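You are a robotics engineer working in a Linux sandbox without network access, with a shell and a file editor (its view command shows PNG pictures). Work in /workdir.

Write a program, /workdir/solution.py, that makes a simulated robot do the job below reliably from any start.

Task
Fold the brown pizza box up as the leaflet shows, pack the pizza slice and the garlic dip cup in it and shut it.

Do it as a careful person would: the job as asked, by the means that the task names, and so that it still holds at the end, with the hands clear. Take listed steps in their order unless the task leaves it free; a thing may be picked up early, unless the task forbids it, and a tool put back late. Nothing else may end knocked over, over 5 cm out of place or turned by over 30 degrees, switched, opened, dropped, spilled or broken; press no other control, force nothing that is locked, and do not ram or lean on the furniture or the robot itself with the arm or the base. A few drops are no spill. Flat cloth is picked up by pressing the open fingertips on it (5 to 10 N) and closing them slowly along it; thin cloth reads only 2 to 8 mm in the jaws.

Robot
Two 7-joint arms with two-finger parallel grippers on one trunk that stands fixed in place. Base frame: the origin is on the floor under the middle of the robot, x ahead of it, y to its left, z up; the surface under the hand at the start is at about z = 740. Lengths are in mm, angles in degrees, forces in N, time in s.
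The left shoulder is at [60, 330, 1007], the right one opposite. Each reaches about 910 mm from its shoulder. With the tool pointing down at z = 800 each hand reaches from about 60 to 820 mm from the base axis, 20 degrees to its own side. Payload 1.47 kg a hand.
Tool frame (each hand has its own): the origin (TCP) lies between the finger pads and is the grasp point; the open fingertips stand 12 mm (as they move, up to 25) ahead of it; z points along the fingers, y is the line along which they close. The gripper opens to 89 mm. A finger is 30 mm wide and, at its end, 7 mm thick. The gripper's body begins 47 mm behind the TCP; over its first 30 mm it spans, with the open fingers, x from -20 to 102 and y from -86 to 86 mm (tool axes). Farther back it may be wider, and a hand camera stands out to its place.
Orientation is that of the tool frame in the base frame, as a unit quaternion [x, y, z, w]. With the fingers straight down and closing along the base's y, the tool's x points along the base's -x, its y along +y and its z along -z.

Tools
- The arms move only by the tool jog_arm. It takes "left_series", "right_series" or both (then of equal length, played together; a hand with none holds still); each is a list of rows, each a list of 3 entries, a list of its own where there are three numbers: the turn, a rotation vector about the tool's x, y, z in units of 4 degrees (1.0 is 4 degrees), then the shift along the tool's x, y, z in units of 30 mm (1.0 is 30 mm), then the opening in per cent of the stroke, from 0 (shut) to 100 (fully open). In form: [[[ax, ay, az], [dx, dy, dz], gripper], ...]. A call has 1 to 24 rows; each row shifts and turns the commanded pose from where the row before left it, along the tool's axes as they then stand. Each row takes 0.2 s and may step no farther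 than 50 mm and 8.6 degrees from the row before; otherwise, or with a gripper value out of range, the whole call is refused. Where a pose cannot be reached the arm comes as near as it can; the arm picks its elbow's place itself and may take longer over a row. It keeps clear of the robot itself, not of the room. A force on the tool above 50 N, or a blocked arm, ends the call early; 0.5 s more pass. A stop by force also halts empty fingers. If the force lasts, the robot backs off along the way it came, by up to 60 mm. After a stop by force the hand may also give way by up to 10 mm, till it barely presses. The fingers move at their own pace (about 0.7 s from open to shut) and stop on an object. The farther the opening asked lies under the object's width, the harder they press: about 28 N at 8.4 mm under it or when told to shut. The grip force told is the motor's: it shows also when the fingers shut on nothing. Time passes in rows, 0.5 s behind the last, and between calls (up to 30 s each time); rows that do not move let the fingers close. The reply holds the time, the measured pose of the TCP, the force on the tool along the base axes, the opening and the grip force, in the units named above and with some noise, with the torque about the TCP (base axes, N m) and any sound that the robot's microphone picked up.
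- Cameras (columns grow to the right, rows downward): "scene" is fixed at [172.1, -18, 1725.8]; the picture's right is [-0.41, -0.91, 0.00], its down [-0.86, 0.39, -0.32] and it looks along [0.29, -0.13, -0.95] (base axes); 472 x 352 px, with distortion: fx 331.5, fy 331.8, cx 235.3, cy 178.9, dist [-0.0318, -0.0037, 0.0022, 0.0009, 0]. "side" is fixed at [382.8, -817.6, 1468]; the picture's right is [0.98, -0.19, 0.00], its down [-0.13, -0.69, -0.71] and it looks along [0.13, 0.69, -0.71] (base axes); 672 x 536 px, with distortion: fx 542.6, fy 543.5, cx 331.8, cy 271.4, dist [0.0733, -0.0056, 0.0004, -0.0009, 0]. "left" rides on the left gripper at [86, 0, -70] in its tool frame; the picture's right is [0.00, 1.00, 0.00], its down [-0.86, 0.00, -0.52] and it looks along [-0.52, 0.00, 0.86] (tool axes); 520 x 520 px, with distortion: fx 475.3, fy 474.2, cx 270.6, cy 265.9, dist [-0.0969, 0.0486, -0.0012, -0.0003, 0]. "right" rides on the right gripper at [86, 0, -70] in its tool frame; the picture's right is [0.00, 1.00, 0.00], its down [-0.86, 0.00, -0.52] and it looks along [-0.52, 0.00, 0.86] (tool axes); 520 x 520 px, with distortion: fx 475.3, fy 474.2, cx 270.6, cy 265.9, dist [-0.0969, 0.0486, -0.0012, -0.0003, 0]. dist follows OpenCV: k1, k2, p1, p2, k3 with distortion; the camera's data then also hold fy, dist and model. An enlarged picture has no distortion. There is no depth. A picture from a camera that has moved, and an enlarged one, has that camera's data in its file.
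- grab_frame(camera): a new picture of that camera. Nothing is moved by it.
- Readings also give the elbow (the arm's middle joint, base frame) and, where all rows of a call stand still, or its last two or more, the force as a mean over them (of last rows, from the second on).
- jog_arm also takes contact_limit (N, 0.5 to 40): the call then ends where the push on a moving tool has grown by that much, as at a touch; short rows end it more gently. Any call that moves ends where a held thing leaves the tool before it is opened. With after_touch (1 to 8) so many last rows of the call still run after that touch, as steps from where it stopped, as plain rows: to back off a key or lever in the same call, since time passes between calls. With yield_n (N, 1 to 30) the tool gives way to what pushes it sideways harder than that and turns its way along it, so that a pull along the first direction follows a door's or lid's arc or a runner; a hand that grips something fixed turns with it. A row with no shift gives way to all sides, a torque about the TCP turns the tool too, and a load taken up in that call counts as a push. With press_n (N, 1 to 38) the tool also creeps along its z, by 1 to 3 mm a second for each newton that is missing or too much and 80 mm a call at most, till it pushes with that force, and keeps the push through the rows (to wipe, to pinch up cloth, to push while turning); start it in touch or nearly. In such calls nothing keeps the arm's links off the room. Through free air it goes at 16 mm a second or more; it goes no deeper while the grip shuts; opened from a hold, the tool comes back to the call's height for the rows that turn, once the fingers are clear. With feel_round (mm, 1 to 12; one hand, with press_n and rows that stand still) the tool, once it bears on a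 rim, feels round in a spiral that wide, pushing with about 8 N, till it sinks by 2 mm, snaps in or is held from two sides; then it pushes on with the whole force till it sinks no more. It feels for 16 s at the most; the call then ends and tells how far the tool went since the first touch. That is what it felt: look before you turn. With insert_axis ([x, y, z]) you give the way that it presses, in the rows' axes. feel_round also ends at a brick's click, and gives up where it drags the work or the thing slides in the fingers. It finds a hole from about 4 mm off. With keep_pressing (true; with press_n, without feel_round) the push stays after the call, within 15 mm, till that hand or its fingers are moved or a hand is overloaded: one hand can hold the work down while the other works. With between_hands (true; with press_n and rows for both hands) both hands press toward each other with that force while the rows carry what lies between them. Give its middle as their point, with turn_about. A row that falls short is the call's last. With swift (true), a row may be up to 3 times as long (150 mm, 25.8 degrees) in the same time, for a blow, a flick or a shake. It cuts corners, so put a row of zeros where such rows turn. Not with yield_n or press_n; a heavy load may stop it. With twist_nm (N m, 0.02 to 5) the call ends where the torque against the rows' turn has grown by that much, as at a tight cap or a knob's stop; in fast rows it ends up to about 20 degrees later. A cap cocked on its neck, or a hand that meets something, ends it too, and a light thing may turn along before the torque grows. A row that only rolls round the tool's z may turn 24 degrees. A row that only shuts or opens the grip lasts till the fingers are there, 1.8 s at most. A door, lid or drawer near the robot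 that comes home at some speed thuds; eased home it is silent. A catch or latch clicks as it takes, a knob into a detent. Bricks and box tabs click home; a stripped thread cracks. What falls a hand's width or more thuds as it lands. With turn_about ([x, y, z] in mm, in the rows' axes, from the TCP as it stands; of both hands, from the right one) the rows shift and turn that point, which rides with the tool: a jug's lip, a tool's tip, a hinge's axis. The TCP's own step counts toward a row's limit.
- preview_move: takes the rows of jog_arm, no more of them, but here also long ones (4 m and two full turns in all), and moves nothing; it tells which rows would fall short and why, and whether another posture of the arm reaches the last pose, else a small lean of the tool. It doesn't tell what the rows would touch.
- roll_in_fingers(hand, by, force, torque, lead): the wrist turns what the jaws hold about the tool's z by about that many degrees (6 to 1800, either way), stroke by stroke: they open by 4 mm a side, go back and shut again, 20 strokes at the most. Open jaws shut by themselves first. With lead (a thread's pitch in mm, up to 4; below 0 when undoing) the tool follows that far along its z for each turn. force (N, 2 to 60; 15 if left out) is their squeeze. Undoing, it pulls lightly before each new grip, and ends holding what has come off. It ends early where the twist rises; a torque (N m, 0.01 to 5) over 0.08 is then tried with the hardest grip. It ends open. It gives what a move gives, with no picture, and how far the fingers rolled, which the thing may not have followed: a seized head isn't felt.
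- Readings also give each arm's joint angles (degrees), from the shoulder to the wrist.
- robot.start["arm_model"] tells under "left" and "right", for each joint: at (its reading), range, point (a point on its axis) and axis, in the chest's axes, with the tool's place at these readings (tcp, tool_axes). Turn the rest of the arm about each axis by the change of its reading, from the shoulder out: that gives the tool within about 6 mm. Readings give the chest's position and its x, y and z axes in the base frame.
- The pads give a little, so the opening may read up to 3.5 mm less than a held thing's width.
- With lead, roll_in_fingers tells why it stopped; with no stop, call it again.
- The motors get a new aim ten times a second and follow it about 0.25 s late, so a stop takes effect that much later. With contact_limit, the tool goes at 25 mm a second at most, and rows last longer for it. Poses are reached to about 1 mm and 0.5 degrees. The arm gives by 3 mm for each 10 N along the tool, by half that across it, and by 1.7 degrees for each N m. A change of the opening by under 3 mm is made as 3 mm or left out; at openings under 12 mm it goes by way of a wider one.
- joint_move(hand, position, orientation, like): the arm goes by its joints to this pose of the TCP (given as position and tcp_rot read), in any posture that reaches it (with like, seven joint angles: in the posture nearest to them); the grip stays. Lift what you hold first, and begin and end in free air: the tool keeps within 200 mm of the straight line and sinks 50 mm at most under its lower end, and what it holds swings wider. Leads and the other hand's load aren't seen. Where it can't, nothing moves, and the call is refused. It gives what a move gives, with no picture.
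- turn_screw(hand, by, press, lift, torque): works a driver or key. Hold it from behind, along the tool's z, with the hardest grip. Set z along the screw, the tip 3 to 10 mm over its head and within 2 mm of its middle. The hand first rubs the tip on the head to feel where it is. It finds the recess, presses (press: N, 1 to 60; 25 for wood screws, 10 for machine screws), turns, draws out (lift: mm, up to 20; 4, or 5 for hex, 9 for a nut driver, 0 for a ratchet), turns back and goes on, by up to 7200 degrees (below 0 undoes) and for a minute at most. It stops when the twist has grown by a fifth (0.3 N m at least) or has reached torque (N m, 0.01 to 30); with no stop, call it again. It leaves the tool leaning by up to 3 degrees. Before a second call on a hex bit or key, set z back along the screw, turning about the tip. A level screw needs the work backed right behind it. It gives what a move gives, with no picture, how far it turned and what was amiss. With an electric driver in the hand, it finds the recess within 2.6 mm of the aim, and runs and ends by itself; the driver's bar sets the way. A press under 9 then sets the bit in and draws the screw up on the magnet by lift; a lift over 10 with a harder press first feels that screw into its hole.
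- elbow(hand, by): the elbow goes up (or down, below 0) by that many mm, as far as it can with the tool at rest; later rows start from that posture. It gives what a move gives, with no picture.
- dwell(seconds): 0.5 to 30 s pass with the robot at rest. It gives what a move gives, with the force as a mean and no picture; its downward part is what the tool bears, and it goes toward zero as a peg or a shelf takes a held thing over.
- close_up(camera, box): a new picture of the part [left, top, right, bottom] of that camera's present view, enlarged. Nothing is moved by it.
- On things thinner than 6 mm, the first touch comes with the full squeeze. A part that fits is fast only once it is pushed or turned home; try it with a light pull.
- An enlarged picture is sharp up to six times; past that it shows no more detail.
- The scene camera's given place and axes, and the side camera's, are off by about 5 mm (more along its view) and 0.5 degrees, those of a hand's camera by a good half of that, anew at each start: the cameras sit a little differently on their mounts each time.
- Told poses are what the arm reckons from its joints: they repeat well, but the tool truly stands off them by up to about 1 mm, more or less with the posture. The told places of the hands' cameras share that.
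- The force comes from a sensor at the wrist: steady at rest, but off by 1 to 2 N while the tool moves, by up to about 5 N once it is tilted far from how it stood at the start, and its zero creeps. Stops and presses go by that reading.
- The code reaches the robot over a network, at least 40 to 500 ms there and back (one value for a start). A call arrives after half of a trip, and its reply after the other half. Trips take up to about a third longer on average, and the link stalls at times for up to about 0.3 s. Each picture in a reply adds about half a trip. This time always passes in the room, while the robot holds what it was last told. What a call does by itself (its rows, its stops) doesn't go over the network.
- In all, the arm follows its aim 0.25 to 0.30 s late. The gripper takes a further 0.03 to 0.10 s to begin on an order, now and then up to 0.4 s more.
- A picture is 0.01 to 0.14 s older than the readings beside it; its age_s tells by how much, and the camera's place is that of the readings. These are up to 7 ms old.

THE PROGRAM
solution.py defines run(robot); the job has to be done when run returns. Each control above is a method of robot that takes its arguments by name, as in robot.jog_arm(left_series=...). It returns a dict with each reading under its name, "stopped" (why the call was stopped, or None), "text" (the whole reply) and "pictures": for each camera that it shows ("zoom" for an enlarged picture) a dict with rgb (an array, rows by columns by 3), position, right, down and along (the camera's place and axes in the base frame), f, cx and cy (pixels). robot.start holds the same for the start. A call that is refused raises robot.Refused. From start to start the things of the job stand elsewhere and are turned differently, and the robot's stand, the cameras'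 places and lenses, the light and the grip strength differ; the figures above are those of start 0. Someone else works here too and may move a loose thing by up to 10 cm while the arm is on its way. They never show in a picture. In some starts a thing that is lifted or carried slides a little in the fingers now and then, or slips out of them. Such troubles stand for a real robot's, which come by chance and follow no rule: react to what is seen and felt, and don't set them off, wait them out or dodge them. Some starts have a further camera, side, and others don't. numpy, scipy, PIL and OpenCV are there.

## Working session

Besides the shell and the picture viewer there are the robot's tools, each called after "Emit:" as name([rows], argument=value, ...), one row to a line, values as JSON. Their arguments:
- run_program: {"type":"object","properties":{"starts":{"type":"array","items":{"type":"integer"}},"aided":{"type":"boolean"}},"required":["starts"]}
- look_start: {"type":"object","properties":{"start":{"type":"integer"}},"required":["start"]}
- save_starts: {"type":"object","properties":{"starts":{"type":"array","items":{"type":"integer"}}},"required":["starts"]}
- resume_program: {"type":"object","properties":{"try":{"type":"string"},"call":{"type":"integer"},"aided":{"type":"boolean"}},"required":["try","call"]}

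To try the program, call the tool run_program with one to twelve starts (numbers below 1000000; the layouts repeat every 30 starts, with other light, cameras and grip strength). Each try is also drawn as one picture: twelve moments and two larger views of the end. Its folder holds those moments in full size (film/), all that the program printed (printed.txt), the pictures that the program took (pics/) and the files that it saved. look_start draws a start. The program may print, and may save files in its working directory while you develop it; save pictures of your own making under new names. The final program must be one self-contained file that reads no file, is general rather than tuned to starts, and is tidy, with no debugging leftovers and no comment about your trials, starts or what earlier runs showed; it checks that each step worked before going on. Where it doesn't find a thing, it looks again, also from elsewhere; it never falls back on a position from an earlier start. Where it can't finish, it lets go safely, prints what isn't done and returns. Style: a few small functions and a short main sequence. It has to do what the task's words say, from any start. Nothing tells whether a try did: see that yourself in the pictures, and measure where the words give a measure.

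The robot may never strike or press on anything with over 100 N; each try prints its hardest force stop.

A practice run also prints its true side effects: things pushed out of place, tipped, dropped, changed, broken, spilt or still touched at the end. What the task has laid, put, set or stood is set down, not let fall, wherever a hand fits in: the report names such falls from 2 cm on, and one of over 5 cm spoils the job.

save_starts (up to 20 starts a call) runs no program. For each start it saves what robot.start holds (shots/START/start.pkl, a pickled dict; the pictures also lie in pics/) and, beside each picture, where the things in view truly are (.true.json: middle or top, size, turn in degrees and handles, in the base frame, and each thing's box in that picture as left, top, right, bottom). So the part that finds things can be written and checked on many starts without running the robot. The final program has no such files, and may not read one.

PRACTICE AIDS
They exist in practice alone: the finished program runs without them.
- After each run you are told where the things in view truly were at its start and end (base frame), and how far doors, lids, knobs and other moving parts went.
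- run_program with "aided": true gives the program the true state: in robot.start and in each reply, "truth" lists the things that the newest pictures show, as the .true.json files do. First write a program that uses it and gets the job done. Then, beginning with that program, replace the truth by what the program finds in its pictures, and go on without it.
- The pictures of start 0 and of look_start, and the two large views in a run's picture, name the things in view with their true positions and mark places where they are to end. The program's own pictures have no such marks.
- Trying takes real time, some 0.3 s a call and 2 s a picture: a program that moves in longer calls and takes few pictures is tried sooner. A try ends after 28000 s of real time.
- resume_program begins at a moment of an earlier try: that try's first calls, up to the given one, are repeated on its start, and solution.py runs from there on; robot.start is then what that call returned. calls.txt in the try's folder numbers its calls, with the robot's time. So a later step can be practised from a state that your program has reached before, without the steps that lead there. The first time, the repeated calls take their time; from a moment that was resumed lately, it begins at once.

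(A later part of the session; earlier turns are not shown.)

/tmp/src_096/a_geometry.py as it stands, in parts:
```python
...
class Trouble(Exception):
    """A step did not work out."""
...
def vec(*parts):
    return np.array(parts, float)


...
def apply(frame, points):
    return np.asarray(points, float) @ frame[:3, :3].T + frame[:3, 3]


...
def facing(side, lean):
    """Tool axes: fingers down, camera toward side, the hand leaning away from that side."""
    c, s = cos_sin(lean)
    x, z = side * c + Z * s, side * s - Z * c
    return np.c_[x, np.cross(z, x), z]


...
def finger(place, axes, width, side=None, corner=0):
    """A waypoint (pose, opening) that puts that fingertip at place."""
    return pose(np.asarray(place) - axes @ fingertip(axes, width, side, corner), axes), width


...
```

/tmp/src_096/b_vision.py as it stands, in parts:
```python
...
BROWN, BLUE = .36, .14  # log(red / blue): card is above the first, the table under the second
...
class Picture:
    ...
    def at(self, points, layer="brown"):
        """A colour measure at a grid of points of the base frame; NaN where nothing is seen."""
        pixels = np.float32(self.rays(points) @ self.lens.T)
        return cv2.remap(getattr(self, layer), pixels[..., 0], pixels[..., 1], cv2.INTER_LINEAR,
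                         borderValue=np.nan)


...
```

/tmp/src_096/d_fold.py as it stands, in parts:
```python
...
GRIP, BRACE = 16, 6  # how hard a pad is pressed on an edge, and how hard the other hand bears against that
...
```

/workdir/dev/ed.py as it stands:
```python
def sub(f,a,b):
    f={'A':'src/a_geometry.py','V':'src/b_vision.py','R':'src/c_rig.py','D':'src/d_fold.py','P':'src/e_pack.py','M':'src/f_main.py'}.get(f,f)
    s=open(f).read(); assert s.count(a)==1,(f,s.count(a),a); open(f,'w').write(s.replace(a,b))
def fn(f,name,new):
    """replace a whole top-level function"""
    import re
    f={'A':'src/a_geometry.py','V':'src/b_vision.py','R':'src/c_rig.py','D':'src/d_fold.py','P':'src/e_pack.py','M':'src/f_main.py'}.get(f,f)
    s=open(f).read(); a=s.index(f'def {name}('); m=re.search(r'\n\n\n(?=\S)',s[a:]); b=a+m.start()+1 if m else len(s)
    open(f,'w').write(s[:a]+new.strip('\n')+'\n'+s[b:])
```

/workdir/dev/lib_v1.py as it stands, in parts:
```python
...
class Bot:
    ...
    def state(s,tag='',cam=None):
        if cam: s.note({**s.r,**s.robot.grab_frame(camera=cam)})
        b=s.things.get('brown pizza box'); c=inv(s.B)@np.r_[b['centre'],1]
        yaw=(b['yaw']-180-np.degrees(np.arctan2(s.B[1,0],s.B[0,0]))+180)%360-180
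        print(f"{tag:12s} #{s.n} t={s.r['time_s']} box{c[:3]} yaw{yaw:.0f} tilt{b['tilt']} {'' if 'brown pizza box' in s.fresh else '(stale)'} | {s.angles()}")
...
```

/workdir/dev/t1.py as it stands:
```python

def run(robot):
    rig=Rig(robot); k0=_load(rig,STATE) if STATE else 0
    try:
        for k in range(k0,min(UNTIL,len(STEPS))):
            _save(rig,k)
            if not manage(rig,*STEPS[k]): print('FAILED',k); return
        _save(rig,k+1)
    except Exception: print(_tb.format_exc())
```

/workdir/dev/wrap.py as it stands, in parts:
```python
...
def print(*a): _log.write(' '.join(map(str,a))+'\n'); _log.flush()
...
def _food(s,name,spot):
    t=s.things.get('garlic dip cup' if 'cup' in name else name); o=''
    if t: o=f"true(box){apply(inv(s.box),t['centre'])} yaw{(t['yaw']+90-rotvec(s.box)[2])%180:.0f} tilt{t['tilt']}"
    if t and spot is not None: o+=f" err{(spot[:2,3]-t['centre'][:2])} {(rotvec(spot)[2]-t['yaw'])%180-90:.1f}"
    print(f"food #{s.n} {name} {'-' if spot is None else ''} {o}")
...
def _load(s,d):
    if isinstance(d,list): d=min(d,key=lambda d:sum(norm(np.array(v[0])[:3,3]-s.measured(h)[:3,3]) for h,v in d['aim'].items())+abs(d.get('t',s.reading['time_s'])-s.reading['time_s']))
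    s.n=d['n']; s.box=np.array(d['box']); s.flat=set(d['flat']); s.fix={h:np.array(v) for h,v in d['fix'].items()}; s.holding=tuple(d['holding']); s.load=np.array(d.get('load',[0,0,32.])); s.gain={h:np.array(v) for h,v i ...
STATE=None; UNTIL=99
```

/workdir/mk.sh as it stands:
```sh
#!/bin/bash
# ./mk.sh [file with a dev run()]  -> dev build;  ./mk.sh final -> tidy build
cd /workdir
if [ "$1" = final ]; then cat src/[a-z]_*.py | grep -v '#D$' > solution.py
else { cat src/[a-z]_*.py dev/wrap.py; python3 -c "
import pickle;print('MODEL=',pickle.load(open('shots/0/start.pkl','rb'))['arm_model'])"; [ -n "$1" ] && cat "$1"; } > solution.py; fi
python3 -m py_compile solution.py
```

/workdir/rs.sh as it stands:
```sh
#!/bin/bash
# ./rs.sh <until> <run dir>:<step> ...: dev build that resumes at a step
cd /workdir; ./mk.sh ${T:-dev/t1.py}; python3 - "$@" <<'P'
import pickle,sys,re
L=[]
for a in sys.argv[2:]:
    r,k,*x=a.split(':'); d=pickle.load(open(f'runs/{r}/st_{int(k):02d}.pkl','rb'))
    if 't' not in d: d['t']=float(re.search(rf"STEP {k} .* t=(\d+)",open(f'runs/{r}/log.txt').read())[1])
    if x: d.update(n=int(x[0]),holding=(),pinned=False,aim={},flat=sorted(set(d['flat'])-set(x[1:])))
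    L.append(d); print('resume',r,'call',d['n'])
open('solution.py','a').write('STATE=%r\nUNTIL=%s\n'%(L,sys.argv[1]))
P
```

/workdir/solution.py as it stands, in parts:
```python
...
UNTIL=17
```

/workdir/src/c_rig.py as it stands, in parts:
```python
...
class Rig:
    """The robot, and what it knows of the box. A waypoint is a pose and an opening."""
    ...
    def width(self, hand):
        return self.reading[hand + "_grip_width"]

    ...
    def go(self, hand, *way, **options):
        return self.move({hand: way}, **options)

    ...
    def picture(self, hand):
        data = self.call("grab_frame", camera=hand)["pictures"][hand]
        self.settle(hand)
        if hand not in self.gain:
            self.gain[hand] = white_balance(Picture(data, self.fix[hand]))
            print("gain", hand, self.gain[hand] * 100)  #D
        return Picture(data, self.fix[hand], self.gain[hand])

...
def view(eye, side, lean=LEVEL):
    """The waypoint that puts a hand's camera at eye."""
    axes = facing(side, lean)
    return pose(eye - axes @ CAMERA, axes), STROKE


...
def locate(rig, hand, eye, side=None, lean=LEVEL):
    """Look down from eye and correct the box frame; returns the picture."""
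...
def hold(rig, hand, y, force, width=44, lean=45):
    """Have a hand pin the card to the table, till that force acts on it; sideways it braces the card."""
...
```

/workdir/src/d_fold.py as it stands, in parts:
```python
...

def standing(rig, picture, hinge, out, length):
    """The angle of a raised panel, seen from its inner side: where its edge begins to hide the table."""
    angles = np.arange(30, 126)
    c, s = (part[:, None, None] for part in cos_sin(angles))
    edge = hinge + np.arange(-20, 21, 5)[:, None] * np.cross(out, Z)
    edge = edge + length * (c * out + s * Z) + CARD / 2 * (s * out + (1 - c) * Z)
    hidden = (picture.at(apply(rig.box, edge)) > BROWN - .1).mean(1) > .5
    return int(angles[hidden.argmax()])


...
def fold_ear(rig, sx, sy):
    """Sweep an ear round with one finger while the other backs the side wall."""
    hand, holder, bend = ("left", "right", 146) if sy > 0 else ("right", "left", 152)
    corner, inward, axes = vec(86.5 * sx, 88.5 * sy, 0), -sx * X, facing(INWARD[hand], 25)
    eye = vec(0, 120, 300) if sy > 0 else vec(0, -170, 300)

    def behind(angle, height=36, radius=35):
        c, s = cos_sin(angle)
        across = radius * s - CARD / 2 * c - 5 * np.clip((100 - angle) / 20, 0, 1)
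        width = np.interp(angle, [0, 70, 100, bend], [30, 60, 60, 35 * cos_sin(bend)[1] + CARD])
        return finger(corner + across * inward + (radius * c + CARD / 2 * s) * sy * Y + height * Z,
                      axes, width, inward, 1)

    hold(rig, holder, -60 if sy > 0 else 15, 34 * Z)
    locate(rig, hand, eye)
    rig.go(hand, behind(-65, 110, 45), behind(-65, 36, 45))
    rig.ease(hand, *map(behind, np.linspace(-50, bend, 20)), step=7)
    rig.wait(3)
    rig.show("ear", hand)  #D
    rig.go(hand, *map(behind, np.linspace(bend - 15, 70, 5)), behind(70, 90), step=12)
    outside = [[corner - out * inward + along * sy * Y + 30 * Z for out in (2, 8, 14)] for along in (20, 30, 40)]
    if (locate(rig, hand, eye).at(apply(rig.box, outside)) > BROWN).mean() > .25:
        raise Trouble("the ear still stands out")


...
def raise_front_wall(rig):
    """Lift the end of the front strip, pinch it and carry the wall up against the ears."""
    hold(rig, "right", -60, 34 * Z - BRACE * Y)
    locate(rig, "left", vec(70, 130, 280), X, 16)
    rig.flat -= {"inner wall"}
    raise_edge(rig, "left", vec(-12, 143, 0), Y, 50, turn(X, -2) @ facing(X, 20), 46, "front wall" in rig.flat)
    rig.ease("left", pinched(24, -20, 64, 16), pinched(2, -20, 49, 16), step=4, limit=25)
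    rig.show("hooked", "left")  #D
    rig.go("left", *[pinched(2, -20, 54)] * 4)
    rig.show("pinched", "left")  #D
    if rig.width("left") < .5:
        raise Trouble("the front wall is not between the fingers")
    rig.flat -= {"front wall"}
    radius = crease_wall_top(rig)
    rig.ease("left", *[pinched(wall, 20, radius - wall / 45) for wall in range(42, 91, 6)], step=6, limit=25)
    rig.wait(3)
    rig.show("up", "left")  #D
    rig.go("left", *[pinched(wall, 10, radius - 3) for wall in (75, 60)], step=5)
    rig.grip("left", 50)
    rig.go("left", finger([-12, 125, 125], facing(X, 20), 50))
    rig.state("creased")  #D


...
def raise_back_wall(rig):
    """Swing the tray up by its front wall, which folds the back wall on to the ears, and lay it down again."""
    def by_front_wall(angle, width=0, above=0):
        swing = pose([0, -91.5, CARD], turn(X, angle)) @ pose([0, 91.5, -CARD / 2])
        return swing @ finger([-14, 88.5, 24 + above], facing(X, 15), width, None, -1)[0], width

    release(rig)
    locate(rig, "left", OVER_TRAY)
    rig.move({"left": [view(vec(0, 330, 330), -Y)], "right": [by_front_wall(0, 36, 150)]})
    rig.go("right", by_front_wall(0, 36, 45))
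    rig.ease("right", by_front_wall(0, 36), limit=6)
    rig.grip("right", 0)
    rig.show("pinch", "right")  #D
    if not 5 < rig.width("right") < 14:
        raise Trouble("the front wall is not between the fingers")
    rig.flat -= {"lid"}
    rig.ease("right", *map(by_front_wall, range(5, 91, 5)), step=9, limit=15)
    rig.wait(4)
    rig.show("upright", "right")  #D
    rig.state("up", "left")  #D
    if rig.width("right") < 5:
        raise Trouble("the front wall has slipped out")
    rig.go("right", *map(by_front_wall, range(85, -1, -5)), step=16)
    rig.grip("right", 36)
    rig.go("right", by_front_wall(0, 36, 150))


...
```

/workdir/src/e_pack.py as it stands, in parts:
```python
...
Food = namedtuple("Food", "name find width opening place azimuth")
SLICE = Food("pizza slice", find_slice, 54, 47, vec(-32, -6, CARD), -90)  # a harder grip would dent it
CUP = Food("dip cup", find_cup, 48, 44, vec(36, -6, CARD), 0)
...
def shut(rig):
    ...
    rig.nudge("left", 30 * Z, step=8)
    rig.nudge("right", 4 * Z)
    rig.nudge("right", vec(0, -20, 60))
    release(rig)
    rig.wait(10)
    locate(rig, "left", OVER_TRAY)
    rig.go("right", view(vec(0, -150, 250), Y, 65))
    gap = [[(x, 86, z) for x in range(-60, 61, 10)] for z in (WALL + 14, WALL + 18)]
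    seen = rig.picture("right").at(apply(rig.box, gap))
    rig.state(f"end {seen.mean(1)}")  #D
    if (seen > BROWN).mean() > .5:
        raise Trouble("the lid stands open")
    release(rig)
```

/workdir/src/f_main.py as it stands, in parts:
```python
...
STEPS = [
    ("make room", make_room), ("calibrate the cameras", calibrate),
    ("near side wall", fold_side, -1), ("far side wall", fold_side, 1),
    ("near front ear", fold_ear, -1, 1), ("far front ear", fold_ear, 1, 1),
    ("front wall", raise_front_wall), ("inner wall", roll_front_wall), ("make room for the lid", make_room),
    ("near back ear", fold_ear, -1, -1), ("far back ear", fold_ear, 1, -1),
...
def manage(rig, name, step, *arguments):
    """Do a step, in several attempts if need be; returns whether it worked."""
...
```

```bash
cd /workdir; grep -v "^locate\|^survey\|^TROUBLE\|^STEP" runs/097_start188/log.txt | cut -d'|' -f1 | sed 's/pizza slice//; s/dip cup//; s/true(box)//; s/; the commanded.*//' | cut -c1-110
```

```text
food #392   [ 23.5 274.6  10. ] yaw18 tilt0 err[4.8 1.6] 0.4
food #394   [ 23.5 274.6  10. ] yaw18 tilt0 err[7. 2.] 0.4
   LEFT #396 row 4 (left hand):  [(47.6, 2.8), (88.8, 0.0)]
grip 3.1   L p[ 28.7 275.9  28. ] e[ 0.4 -0.2  1.2] F[ 0.8 -0.4  2.8] g47.6 
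over 2.2   L p[-31.7  -6.1  46.1] e[ 0.3 -0.1  0.7] F[-0.4 -0.7 -0.3] g47.6 
down 3.2   L p[-30.9  -5.6  30.6] e[0. 0. 0.] F[ 0.1 -0.9  0.3] g47.6 
food #405   [-31.1   0.6  13. ] yaw90 tilt0 err[ 0. -4.] -0.0
food #413   [-24.7 377.6  12. ] yaw85 tilt0 err[0. 1.] 5.0
food #415   [-24.7 377.6  12. ] yaw85 tilt0 err[-0.8 -0.1] 26.8
grip 17.7  L p[-24.1 378.7  28.4] e[0.6 0.1 0.4] F[-0.4 -0.5  0.3] g47.2 
over 17.9  L p[35.8 -5.6 48.5] e[-0.2  0.4  1.9] F[-0.3 -0.4 -0.2] g47.2 
down 18.0  L p[35.8 -6.  31.8] e[-0.2  0.   1.2] F[-0.3 -0.4 -0.1] g47.2 
food #424   [34.9 -5.4 15. ] yaw115 tilt0 err[1. 0.] 65.0
```

```bash
cd /workdir; for d in runs/096* runs/091*; do grep -h "^up  .* L p\|^pinched\|^creased\|^upright" $d/log.txt | sed 's/^\([a-z]*\) .* g\([0-9.]*\) |.*/\1 \2/; s/^creased.*\(fw=[0-9]*\) *\(wt=[-0-9]*\)\? *\(iw=[-0-9]*\)\?.*/\1 \2 \3/' | tr '\n' ' '; echo; done
```

```text
pinched 3.2 up 2.7 fw=48 wt=37 iw=11 upright 9.5 
pinched 3.2 up 3.2 fw=46 wt=41 iw=8 upright 9.6 
pinched 3.1 up 3.1 fw=46 wt=42 iw=7 upright 9.7 
pinched 3.6 up 3.2 fw=49 wt=31 iw=16 upright 9.6 
pinched 2.7 up 2.7 fw=47 wt=35 iw=12 upright 9.5 
pinched 2.8 up 3.2 fw=46 wt=37 iw=11 upright 9.6 
pinched 3.1 up 3.1 fw=46 wt=38 iw=9 upright 9.5 
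pinched 3.2 up 3.2 fw=47 wt=40 iw=9 upright 9.6 
pinched 3.2 up 3.2 fw=47 wt=34 iw=12 upright 9.6 
pinched 3.2 up 3.2 fw=45 wt=43 iw=5 upright 9.7 
pinched 3.2 up 3.2 fw=48 wt=39 iw=9 upright 9.6 
pinched 3.1 up 3.1 fw=48 wt=32 iw=14 upright 9.7 
pinched 3.6 up 2.8 fw=46 wt=45 iw=3 upright 9.6 
pinched 3.3 up 3.3 fw=46 wt=39 iw=10 upright 9.6 
pinched 3.2 up 3.2 fw=47 wt=34 iw=13 upright 9.6 
pinched 3.3 up 2.9 fw=46 wt=40 iw=8 upright 9.7 
pinched 2.8 up 2.8 fw=45 wt=38 iw=9 upright 9.6 
pinched 3.1 up 2.9 fw=46 wt=34 iw=13 upright 9.6 
```

```bash
cd /workdir; grep -h "^36 " runs/096*/log.txt runs/091*/log.txt runs/083*/log.txt | sed 's/.* g\([0-9.]*\) |.*/\1/' | tr '\n' ' '; python3 - <<'P'
import sys; sys.path.insert(0,'dev')
from ed import *
sub('D','''def standing(rig''','''def shows_card(rig, picture, points):
    """The share of a grid of points at which a picture shows card."""
    return (picture.at(apply(rig.box, points)) > BROWN).mean()


def check_pinch(rig, hand, layers):
    if abs(rig.width(hand) - 3.2 * layers) > 1.6 + layers:
        raise Trouble("the front wall is not between the fingers")


def standing(rig''')
sub('D','''    if (locate(rig, hand, eye).at(apply(rig.box, outside)) > BROWN).mean() > .25:''','''    if shows_card(rig, locate(rig, hand, eye), outside) > .25:''')
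sub('D','''    hold(rig, "right", -60, 34 * Z - BRACE * Y)
    locate(rig, "left", vec(70, 130, 280), X, 16)
''','''    eye = vec(70, 130, 280)
    hold(rig, "right", -60, 34 * Z - BRACE * Y)
    locate(rig, "left", eye, X, 16)
''')
sub('D','''    if rig.width("left") < .5:
        raise Trouble("the front wall is not between the fingers")
    rig.flat -= {"front wall"}
    radius = crease_wall_top(rig)
''','''    check_pinch(rig, "left", 1)
    rig.flat -= {"front wall"}
    radius = crease_wall_top(rig)
    check_pinch(rig, "left", 1)
''')
sub('D','''    rig.go("left", finger([-12, 125, 125], facing(X, 20), 50))
    rig.state("creased")  #D
''','''    rig.go("left", finger([-12, 125, 125], facing(X, 20), 50), view(eye, X, 16))
    rig.state("creased")  #D
    if shows_card(rig, rig.picture("left"), [[(x, y, 0) for x in range(-60, 61, 20)] for y in (175, 185)]) > .5:
        raise Trouble("the front wall does not stay up")
''')
sub('D','''    if not 5 < rig.width("right") < 14:
        raise Trouble("the front wall is not between the fingers")
''','''    check_pinch(rig, "right", 3)
''')
sub('D','''    if rig.width("right") < 5:
        raise Trouble("the front wall has slipped out")
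''','''    check_pinch(rig, "right", 3)
''')
sub('P','''    seen = rig.picture("right").at(apply(rig.box, gap))
    rig.state(f"end {seen.mean(1)}")  #D
    if (seen > BROWN).mean() > .5:
''','''    rig.state("end ")  #D
    if shows_card(rig, rig.picture("right"), gap) > .5:
''')
P
cat > dev/t7.py <<'P'
_bend=crease_wall_top
def crease_wall_top(rig):
    if not SLIPS: return _bend(rig)
    k=SLIPS.pop(0); go=rig.go; n=[0]
    def slipping(hand,*way,**o):
        n[0]+=1
        if n[0]>k: way=[(f,11) for f,w in way]
        return go(hand,*way,**o)
    rig.go=slipping
    try: return _bend(rig)
    finally: del rig.go
SLIPS=[6]
def run(robot):
    rig=Rig(robot); k0=_load(rig,STATE)
    try:
        for k in range(k0,UNTIL):
            if not manage(rig,*STEPS[k]): print('FAILED',k); return
        rig.state('done','left')
    except Exception: print(_tb.format_exc())
P
T=dev/t7.py ./rs.sh 8 096_start181:6
```

```text
2.7 2.9 2.7 2.8 3.1 3.2 3.1 3.2 3.2 2.9 3.2 3.1 3.2 2.7 2.8 2.9 2.8 2.9 2.7 3.2 2.7 3.2 3.2 2.8 3.3 3.3 resume 096_start181 call 127
```

Emit:
resume_program(try="096_start181", call=127, aided=true)

```text
start 181: the program ran to its end; ended at 415 s after 102 calls; force stops 0; side effects: lunch box is still touched; picture: runs/098_start181/film.png
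truly, at the start (base frame, mm): brown pizza box middle [450.0, -114.0, 741.0], turned 177.0 degrees; pizza slice middle [629.0, 47.0, 750.0], turned 40.0 degrees; brown pizza box inside top [449.0, -116.0, 743.0], turned 177.0 degrees; garlic dip cup middle [530.0, 166.0, 752.0], turned -55.0 degrees; brown pizza box inner wall middle [459.0, 56.0, 741.0], turned to 0.0 degrees (shut 90.0, open 0.0); brown pizza box wall top middle [457.0, 29.0, 741.0], turned to -0.0 degrees (shut 90.0, open 0.0); brown pizza box front wall middle [456.0, 2.0, 741.0], turned to -0.0 degrees (shut 90.0, open 0.0); brown pizza box back wall middle [443.0, -229.0, 741.0], turned to -0.0 degrees (shut 90.0, open 0.0); brown pizza box right front ear middle [345.0, 9.0, 741.0], turned to -0.0 degrees (shut 90.0, open 0.0); brown pizza box right back ear middle [333.0, -223.0, 741.0], turned to 0.0 degrees (shut 90.0, open 0.0); brown pizza box right side middle [339.0, -108.0, 741.0], turned to 0.0 degrees (shut 90.0, open 0.0); brown pizza box left front ear middle [566.0, -2.0, 741.0], turned to -0.0 degrees (shut 90.0, open 0.0); brown pizza box left back ear middle [554.0, -235.0, 741.0], turned to 0.0 degrees (shut 90.0, open 0.0); brown pizza box lid middle [437.0, -340.0, 741.0], turned to 0.0 degrees (shut 90.0, open 0.0); brown pizza box right lid wing middle [337.0, -338.0, 741.0], turned to 0.0 degrees (shut 90.0, open 0.0); brown pizza box left side middle [560.0, -120.0, 741.0], turned to 0.0 degrees (shut 90.0, open 0.0)
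truly, at the end (base frame, mm): brown pizza box middle [444.0, -146.0, 741.0], turned 180.0 degrees; pizza slice middle [663.0, -41.0, 750.0], turned 38.0 degrees; brown pizza box inside top [444.0, -148.0, 743.0], turned 180.0 degrees; garlic dip cup middle [530.0, 166.0, 752.0], turned -55.0 degrees; brown pizza box back wall middle [443.0, -262.0, 742.0], turned to 0.5 degrees (shut 90.0, open 0.0); brown pizza box right side middle [357.0, -146.0, 766.0], turned to 90.0 degrees (shut 90.0, open 0.0); brown pizza box right back ear middle [343.0, -257.0, 765.0], turned to -31.9 degrees (shut 90.0, open 0.0); brown pizza box wall top middle [444.0, -58.0, 790.0], turned to 80.8 degrees (shut 90.0, open 0.0); brown pizza box left back ear middle [540.0, -260.0, 765.0], turned to -22.2 degrees (shut 90.0, open 0.0); brown pizza box left side middle [530.0, -146.0, 766.0], turned to 89.7 degrees (shut 90.0, open 0.0); brown pizza box inner wall middle [444.0, -61.0, 767.0], turned to 98.2 degrees (shut 90.0, open 0.0); brown pizza box front wall middle [444.0, -54.0, 766.0], turned to 89.5 degrees (shut 90.0, open 0.0); brown pizza box right front ear middle [387.0, -57.0, 766.0], turned to 89.6 degrees (shut 90.0, open 0.0); brown pizza box left front ear middle [502.0, -58.0, 766.0], turned to 89.6 degrees (shut 90.0, open 0.0); brown pizza box lid middle [443.0, -372.0, 742.0], turned to -0.6 degrees (shut 90.0, open 0.0); brown pizza box right lid wing middle [342.0, -375.0, 742.0], turned to 0.1 degrees (shut 90.0, open 0.0)
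truly, parts that move: brown pizza box inner wall turns from 90 (shut) to 0 (open) degrees: 0 at the start, -8.8 to 109.6 on the way, 98.2 at the end; brown pizza box wall top turns from 90 (shut) to 0 (open) degrees: -0 at the start, -0.3 to 99.3 on the way, 80.8 at the end; brown pizza box front wall turns from 90 (shut) to 0 (open) degrees: -0 at the start, -0.1 to 90.5 on the way, 89.5 at the end; brown pizza box back wall turns from 90 (shut) to 0 (open) degrees: -0 at the start, -0.1 to 0.6 on the way, 0.5 at the end; brown pizza box right front ear turns from 90 (shut) to 0 (open) degrees: -0 at the start, -62.4 to 145.2 on the way, 89.6 at the end; brown pizza box right back ear turns from 90 (shut) to 0 (open) degrees: 0 at the start, -62.4 to 0 on the way, -31.9 at the end; brown pizza box right side turns from 90 (shut) to 0 (open) degrees: 0 at the start, 0 to 155.9 on the way, 90 at the end; brown pizza box left front ear turns from 90 (shut) to 0 (open) degrees: -0 at the start, -50.3 to 144.3 on the way, 89.6 at the end
```

```bash
cd /workdir; grep -v "^hold\|^  z=\|^[0-9][0-9]* [0-9][0-9]* \|^w[0-9]" runs/098_start181/log.txt | sed 's/ L p.* g/ g/; s/[RL][fb]\?[se]=[0-9]* *//g' | cut -c1-100 | head -60
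```

```text
locate 82  #130 t=234 box[ 1.3 -0.5] yaw-0.0 | -32 -22
 lift z0=0.1 at=-1.4 F0=[ 0.5 -0.1  0. ] F=[-0.1 15.4  3.5]
released   #141 t=253 box[ 1.3 -0.5] yaw-0.0 | iw=16 -32 -22
edge       g88.7 | iw=16 -32 -22
hook       g88.7 | fw=2 wt=13 iw=57 -32 -22
hooked     g16.5 | fw=6 wt=8 iw=50 -32 -22
pinched    g3.2 | fw=8 wt=9 iw=53 -32 -22
8 51.3     g2.9 | fw=13 wt=9 iw=48 -32 -22 lid=-1
12 51.3    g3.2 | fw=17 wt=10 iw=49 -32 -22 lid=-1
14 51.5    g3.2 | fw=19 wt=12 iw=55 -32 -22
16 51.3    g3.2 | fw=22 wt=15 iw=59 -32 -22
18 51.4    g3.2 | fw=23 wt=24 iw=60 -32 -22
20 48.9    g3.2 | fw=22 wt=63 iw=32 -32 -22
22 41.5    g13.6 | fw=24 wt=78 iw=35 -32 -22
26 38.7    g15.1 | fw=25 wt=95 iw=19 -32 -22
32 37.8    g15.7 | fw=26 wt=99 iw=14 -32 -22
36 41.7    g11.9 | fw=28 wt=79 iw=22 -32 -22
front wall: the front wall is not between the fingers
TROUBLE    #155 t=280 box[ 1.4 -3.5] yaw-0.0 | fw=28 wt=79 iw=22 -32 -22
   LEFT #158 row 3 (right hand): [(31.6, 0.1), (44.1, 0.1)]
survey 84  #169 t=306 box[ 2.1 -0.1] yaw-0.3 | 
locate 14  #176 t=324 box[1.7 0.4] yaw0.0 | fw=12 wt=52 iw=31 -32 -22
 lift z0=-0.1 at=-12.9 F0=[2.1 0.1 0.7] F=[-0.1  0.6  0.2]
released   #182 t=337 box[1.7 0.4] yaw0.0 | fw=3 wt=54 iw=32 -32 -22
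edge       g88.7 | fw=6 wt=68 iw=39 -32 -22
hook       g88.7 | fw=8 wt=52 iw=31 -32 -22
hooked     g15.7 | fw=7 wt=43 iw=27 -32 -22
pinched    g3.2 | fw=5 wt=39 iw=26 -32 -22 lid=-1
8 51.4     g3.2 | fw=11 wt=36 iw=23 -32 -22 bw=1 lid=-1
12 50.7    g2.9 | fw=14 wt=46 iw=16 -32 -22 lid=-1
14 50.0    g2.9 | fw=15 wt=60 iw=12 -32 -22
16 49.5    g3.2 | fw=16 wt=72 iw=9 -32 -22
18 49.0    g3.2 | fw=18 wt=82 iw=7 -32 -22
20 47.9    g3.2 | fw=19 wt=92 iw=6 -32 -22
22 47.3    g3.2 | fw=20 wt=98 iw=5 -32 -22
26 46.7    g3.2 | fw=22 wt=98 iw=3 -32 -22
32 46.1    g3.2 | fw=26 wt=98 iw=-1 -32 -22
36 48.3    g3.2 | fw=30 wt=72 iw=13 -32 -22
up         g3.2 | fw=84 wt=35 iw=-9 -32 -22
creased    #201 t=376 box[ 1.7 -1.6] yaw1.0 | fw=46 wt=47 iw=2 -32 -22
locate 20  #205 t=379 box[2. 0.] yaw0.6 | fw=46 wt=47 iw=2 -32 -22
   LEFT #215 row 2 (left hand):  [(37.1, 2.2), (46.4, 7.5)]
open       g34.8 | fw=90 wt=77 iw=102 -32 -22 lid=-1
   >> heard: click, click
top        g0.0 | fw=90 wt=81 iw=98 -32 -22 lid=-1
done       #229 t=415 box[2. 0.] yaw0.6 | fw=90 wt=81 iw=98 -32 -22 lid=-1
```

```bash
cd /workdir; cp -r src /tmp/src_098; ./mk.sh final; wc -l solution.py; awk 'length>120' solution.py; python3 - <<'P'
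import ast,re,collections
s=open('solution.py').read(); t=ast.parse(s)
names=collections.Counter(re.findall(r'[A-Za-z_]\w*',s))
for n in ast.walk(t):
    if isinstance(n,(ast.FunctionDef,ast.ClassDef)) and names[n.name]<2: print('unused',n.name)
    if isinstance(n,ast.FunctionDef):
        st={x.id for x in ast.walk(n) if isinstance(x,ast.Name) and isinstance(x.ctx,ast.Store)}|{a.arg for a in n.args.args}
        ld={x.id for x in ast.walk(n) if isinstance(x,ast.Name) and isinstance(x.ctx,ast.Load)}
        if st-ld-{'_','self'}: print(n.name,st-ld)
for n in t.body:
    if isinstance(n,ast.Assign):
        for x in ast.walk(n.targets[0]):
            if isinstance(x,ast.Name) and names[x.id]<2: print('unused',x.id)
P
cp solution.py /tmp/solution_099.py
```

```text
1105 solution.py
find_slice {'box', '_'}
unused run
```

Emit:
run_program(starts=[194,197,199,200,202,206,208,212,220,225])

```text
start 194: the program ran to its end; ended at 896 s after 429 calls; force stops 0; side effects: none; picture: runs/099_start194/film.png
truly, at the start (base frame, mm): brown pizza box middle [474.0, -7.0, 741.0], turned -165.0 degrees; pizza slice middle [651.0, 331.0, 750.0], turned -4.0 degrees; brown pizza box inside top [475.0, -9.0, 743.0], turned -165.0 degrees; garlic dip cup middle [382.0, 245.0, 752.0], turned -46.0 degrees; brown pizza box right side middle [367.0, -36.0, 741.0], turned to 0.0 degrees (shut 90.0, open 0.0); brown pizza box right back ear middle [398.0, -148.0, 741.0], turned to 0.0 degrees (shut 90.0, open 0.0); brown pizza box back wall middle [505.0, -119.0, 741.0], turned to -0.0 degrees (shut 90.0, open 0.0); brown pizza box inner wall middle [430.0, 157.0, 741.0], turned to 0.0 degrees (shut 90.0, open 0.0); brown pizza box right front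 ear middle [337.0, 77.0, 741.0], turned to -0.0 degrees (shut 90.0, open 0.0); brown pizza box wall top middle [437.0, 131.0, 741.0], turned to -0.0 degrees (shut 90.0, open 0.0); brown pizza box front wall middle [444.0, 104.0, 741.0], turned to -0.0 degrees (shut 90.0, open 0.0); brown pizza box right lid wing middle [437.0, -255.0, 741.0], turned to 0.0 degrees (shut 90.0, open 0.0); brown pizza box left side middle [581.0, 22.0, 741.0], turned to 0.0 degrees (shut 90.0, open 0.0); brown pizza box lid middle [534.0, -226.0, 741.0], turned to 0.0 degrees (shut 90.0, open 0.0); brown pizza box left back ear middle [611.0, -90.0, 741.0], turned to 0.0 degrees (shut 90.0, open 0.0); brown pizza box left front ear middle [550.0, 135.0, 741.0], turned to -0.0 degrees (shut 90.0, open 0.0)
truly, at the end (base frame, mm): brown pizza box middle [463.0, -116.0, 741.0], turned -178.0 degrees; pizza slice middle [431.0, -119.0, 753.0], turned 3.0 degrees; brown pizza box inside top [463.0, -118.0, 743.0], turned -178.0 degrees; garlic dip cup middle [499.0, -121.0, 755.0], turned -9.0 degrees; brown pizza box wall top middle [460.0, -27.0, 790.0], turned to 81.3 degrees (shut 90.0, open 0.0); brown pizza box front wall middle [460.0, -24.0, 766.0], turned to 89.5 degrees (shut 90.0, open 0.0); brown pizza box inner wall middle [460.0, -31.0, 767.0], turned to 97.7 degrees (shut 90.0, open 0.0); brown pizza box lid flap middle [460.0, -36.0, 763.0], turned to 85.1 degrees (shut 90.0, open 0.0); brown pizza box right front ear middle [403.0, -30.0, 765.0], turned to 89.6 degrees (shut 90.0, open 0.0); brown pizza box left front ear middle [517.0, -25.0, 766.0], turned to 89.6 degrees (shut 90.0, open 0.0); brown pizza box lid middle [463.0, -123.0, 786.0], turned to 94.7 degrees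 (shut 90.0, open 0.0); brown pizza box right side middle [377.0, -119.0, 766.0], turned to 90.7 degrees (shut 90.0, open 0.0); brown pizza box right lid wing middle [383.0, -124.0, 767.0], turned to 94.1 degrees (shut 90.0, open 0.0); brown pizza box left lid wing middle [544.0, -117.0, 767.0], turned to 95.4 degrees (shut 90.0, open 0.0); brown pizza box left side middle [550.0, -112.0, 766.0], turned to 89.6 degrees (shut 90.0, open 0.0); brown pizza box back wall middle [467.0, -208.0, 766.0], turned to 87.5 degrees (shut 90.0, open 0.0)
truly, parts that move: brown pizza box right side turns from 90 (shut) to 0 (open) degrees: 0 at the start, 0 to 156.6 on the way, 90.7 at the end; brown pizza box right back ear turns from 90 (shut) to 0 (open) degrees: 0 at the start, -64.7 to 150.3 on the way, 89.5 at the end; brown pizza box back wall turns from 90 (shut) to 0 (open) degrees: -0 at the start, -0.1 to 90.5 on the way, 87.5 at the end; brown pizza box inner wall turns from 90 (shut) to 0 (open) degrees: 0 at the start, -8.1 to 103.6 on the way, 97.7 at the end; brown pizza box right front ear turns from 90 (shut) to 0 (open) degrees: -0 at the start, -64.7 to 144.6 on the way, 89.6 at the end; brown pizza box wall top turns from 90 (shut) to 0 (open) degrees: -0 at the start, -0.4 to 97.2 on the way, 81.3 at the end; brown pizza box front wall turns from 90 (shut) to 0 (open) degrees: -0 at the start, -0.1 to 90.5 on the way, 89.5 at the end; brown pizza box right lid wing turns from 90 (shut) to 0 (open) degrees: 0 at the start, 0 to 159.4 on the way, 94.1 at the end
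The box is folded, packed and shut.

start 197: the program ran to its end; ended at 746 s after 399 calls; force stops 0; side effects: none; picture: runs/099_start197/film.png
truly, at the start (base frame, mm): brown pizza box middle [489.0, -157.0, 741.0], turned -169.0 degrees; pizza slice middle [537.0, 212.0, 750.0], turned -137.0 degrees; brown pizza box inside top [489.0, -159.0, 743.0], turned -169.0 degrees; garlic dip cup middle [374.0, 197.0, 752.0], turned 44.0 degrees; brown pizza box right side middle [380.0, -179.0, 741.0], turned to 0.0 degrees (shut 90.0, open 0.0); brown pizza box front wall middle [466.0, -44.0, 741.0], turned to -0.0 degrees (shut 90.0, open 0.0); brown pizza box right front ear middle [357.0, -64.0, 741.0], turned to -0.0 degrees (shut 90.0, open 0.0); brown pizza box wall top middle [460.0, -17.0, 741.0], turned to -0.0 degrees (shut 90.0, open 0.0); brown pizza box inner wall middle [455.0, 9.0, 741.0], turned to 0.0 degrees (shut 90.0, open 0.0); brown pizza box back wall middle [512.0, -271.0, 741.0], turned to -0.0 degrees (shut 90.0, open 0.0); brown pizza box left side middle [597.0, -135.0, 741.0], turned to 0.0 degrees (shut 90.0, open 0.0); brown pizza box right back ear middle [403.0, -292.0, 741.0], turned to 0.0 degrees (shut 90.0, open 0.0); brown pizza box left front ear middle [574.0, -20.0, 741.0], turned to -0.0 degrees (shut 90.0, open 0.0); brown pizza box left back ear middle [620.0, -248.0, 741.0], turned to 0.0 degrees (shut 90.0, open 0.0); brown pizza box lid middle [534.0, -379.0, 741.0], turned to 0.0 degrees (shut 90.0, open 0.0); brown pizza box right lid wing middle [435.0, -402.0, 741.0], turned to 0.0 degrees (shut 90.0, open 0.0)
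truly, at the end (base frame, mm): brown pizza box middle [472.0, -123.0, 741.0], turned -176.0 degrees; pizza slice middle [441.0, -136.0, 753.0], turned -176.0 degrees; brown pizza box inside top [472.0, -125.0, 743.0], turned -176.0 degrees; garlic dip cup middle [507.0, -127.0, 755.0], turned 90.0 degrees; brown pizza box wall top middle [466.0, -35.0, 790.0], turned to 80.6 degrees (shut 90.0, open 0.0); brown pizza box front wall middle [466.0, -32.0, 766.0], turned to 89.5 degrees (shut 90.0, open 0.0); brown pizza box inner wall middle [466.0, -39.0, 767.0], turned to 98.4 degrees (shut 90.0, open 0.0); brown pizza box lid flap middle [466.0, -43.0, 763.0], turned to 85.1 degrees (shut 90.0, open 0.0); brown pizza box right front ear middle [409.0, -39.0, 765.0], turned to 89.6 degrees (shut 90.0, open 0.0); brown pizza box left front ear middle [523.0, -31.0, 766.0], turned to 89.6 degrees (shut 90.0, open 0.0); brown pizza box lid middle [472.0, -130.0, 786.0], turned to 94.6 degrees (shut 90.0, open 0.0); brown pizza box right side middle [386.0, -129.0, 766.0], turned to 90.8 degrees (shut 90.0, open 0.0); brown pizza box right lid wing middle [391.0, -133.0, 767.0], turned to 94.4 degrees (shut 90.0, open 0.0); brown pizza box left lid wing middle [552.0, -123.0, 767.0], turned to 93.8 degrees (shut 90.0, open 0.0); brown pizza box left side middle [558.0, -118.0, 766.0], turned to 90.0 degrees (shut 90.0, open 0.0); brown pizza box back wall middle [478.0, -216.0, 766.0], turned to 87.5 degrees (shut 90.0, open 0.0)
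truly, parts that move: brown pizza box right side turns from 90 (shut) to 0 (open) degrees: 0 at the start, 0 to 157.6 on the way, 90.8 at the end; brown pizza box front wall turns from 90 (shut) to 0 (open) degrees: -0 at the start, -0.2 to 90.6 on the way, 89.5 at the end; brown pizza box right front ear turns from 90 (shut) to 0 (open) degrees: -0 at the start, -68.3 to 145.7 on the way, 89.6 at the end; brown pizza box wall top turns from 90 (shut) to 0 (open) degrees: -0 at the start, -0.3 to 96.9 on the way, 80.6 at the end; brown pizza box inner wall turns from 90 (shut) to 0 (open) degrees: 0 at the start, 0 to 110.8 on the way, 98.4 at the end; brown pizza box back wall turns from 90 (shut) to 0 (open) degrees: -0 at the start, -0 to 90.5 on the way, 87.5 at the end; brown pizza box left side turns from 90 (shut) to 0 (open) degrees: 0 at the start, 0 to 147.1 on the way, 90 at the end; brown pizza box right back ear turns from 90 (shut) to 0 (open) degrees: 0 at the start, -68.2 to 150.6 on the way, 89.5 at the end
The box is folded, packed and shut.

start 199: the program ran to its end; ended at 786 s after 429 calls; force stops 0; side effects: none; picture: runs/099_start199/film.png
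truly, at the start (base frame, mm): brown pizza box middle [484.0, -17.0, 741.0], turned -179.0 degrees; pizza slice middle [528.0, 315.0, 750.0], turned 83.0 degrees; brown pizza box inside top [484.0, -19.0, 743.0], turned -179.0 degrees; garlic dip cup middle [536.0, 229.0, 752.0], turned -94.0 degrees; brown pizza box inner wall middle [482.0, 153.0, 741.0], turned to 0.0 degrees (shut 90.0, open 0.0); brown pizza box wall top middle [482.0, 126.0, 741.0], turned to -0.0 degrees (shut 90.0, open 0.0); brown pizza box right side middle [373.0, -19.0, 741.0], turned to 0.0 degrees (shut 90.0, open 0.0); brown pizza box front wall middle [482.0, 98.0, 741.0], turned to -0.0 degrees (shut 90.0, open 0.0); brown pizza box right back ear middle [375.0, -134.0, 741.0], turned to 0.0 degrees (shut 90.0, open 0.0); brown pizza box right front ear middle [372.0, 99.0, 741.0], turned to -0.0 degrees (shut 90.0, open 0.0); brown pizza box back wall middle [485.0, -133.0, 741.0], turned to -0.0 degrees (shut 90.0, open 0.0); brown pizza box left front ear middle [593.0, 101.0, 741.0], turned to -0.0 degrees (shut 90.0, open 0.0); brown pizza box right lid wing middle [386.0, -248.0, 741.0], turned to 0.0 degrees (shut 90.0, open 0.0); brown pizza box left side middle [594.0, -16.0, 741.0], turned to 0.0 degrees (shut 90.0, open 0.0); brown pizza box lid middle [487.0, -244.0, 741.0], turned to 0.0 degrees (shut 90.0, open 0.0); brown pizza box left back ear middle [596.0, -131.0, 741.0], turned to 0.0 degrees (shut 90.0, open 0.0)
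truly, at the end (base frame, mm): brown pizza box middle [466.0, -121.0, 741.0], turned -179.0 degrees; pizza slice middle [435.0, -122.0, 753.0], turned 1.0 degrees; brown pizza box inside top [466.0, -123.0, 743.0], turned -179.0 degrees; garlic dip cup middle [504.0, -128.0, 755.0], turned -62.0 degrees; brown pizza box wall top middle [465.0, -33.0, 790.0], turned to 80.7 degrees (shut 90.0, open 0.0); brown pizza box front wall middle [465.0, -30.0, 766.0], turned to 89.5 degrees (shut 90.0, open 0.0); brown pizza box inner wall middle [465.0, -37.0, 767.0], turned to 98.4 degrees (shut 90.0, open 0.0); brown pizza box lid flap middle [465.0, -41.0, 763.0], turned to 85.1 degrees (shut 90.0, open 0.0); brown pizza box right front ear middle [408.0, -34.0, 765.0], turned to 89.6 degrees (shut 90.0, open 0.0); brown pizza box left front ear middle [522.0, -32.0, 766.0], turned to 89.6 degrees (shut 90.0, open 0.0); brown pizza box lid middle [466.0, -128.0, 786.0], turned to 94.6 degrees (shut 90.0, open 0.0); brown pizza box right side middle [380.0, -122.0, 766.0], turned to 90.5 degrees (shut 90.0, open 0.0); brown pizza box right lid wing middle [386.0, -127.0, 767.0], turned to 94.5 degrees (shut 90.0, open 0.0); brown pizza box left lid wing middle [547.0, -125.0, 767.0], turned to 94.3 degrees (shut 90.0, open 0.0); brown pizza box left side middle [553.0, -120.0, 766.0], turned to 90.0 degrees (shut 90.0, open 0.0); brown pizza box back wall middle [467.0, -214.0, 766.0], turned to 87.5 degrees (shut 90.0, open 0.0)
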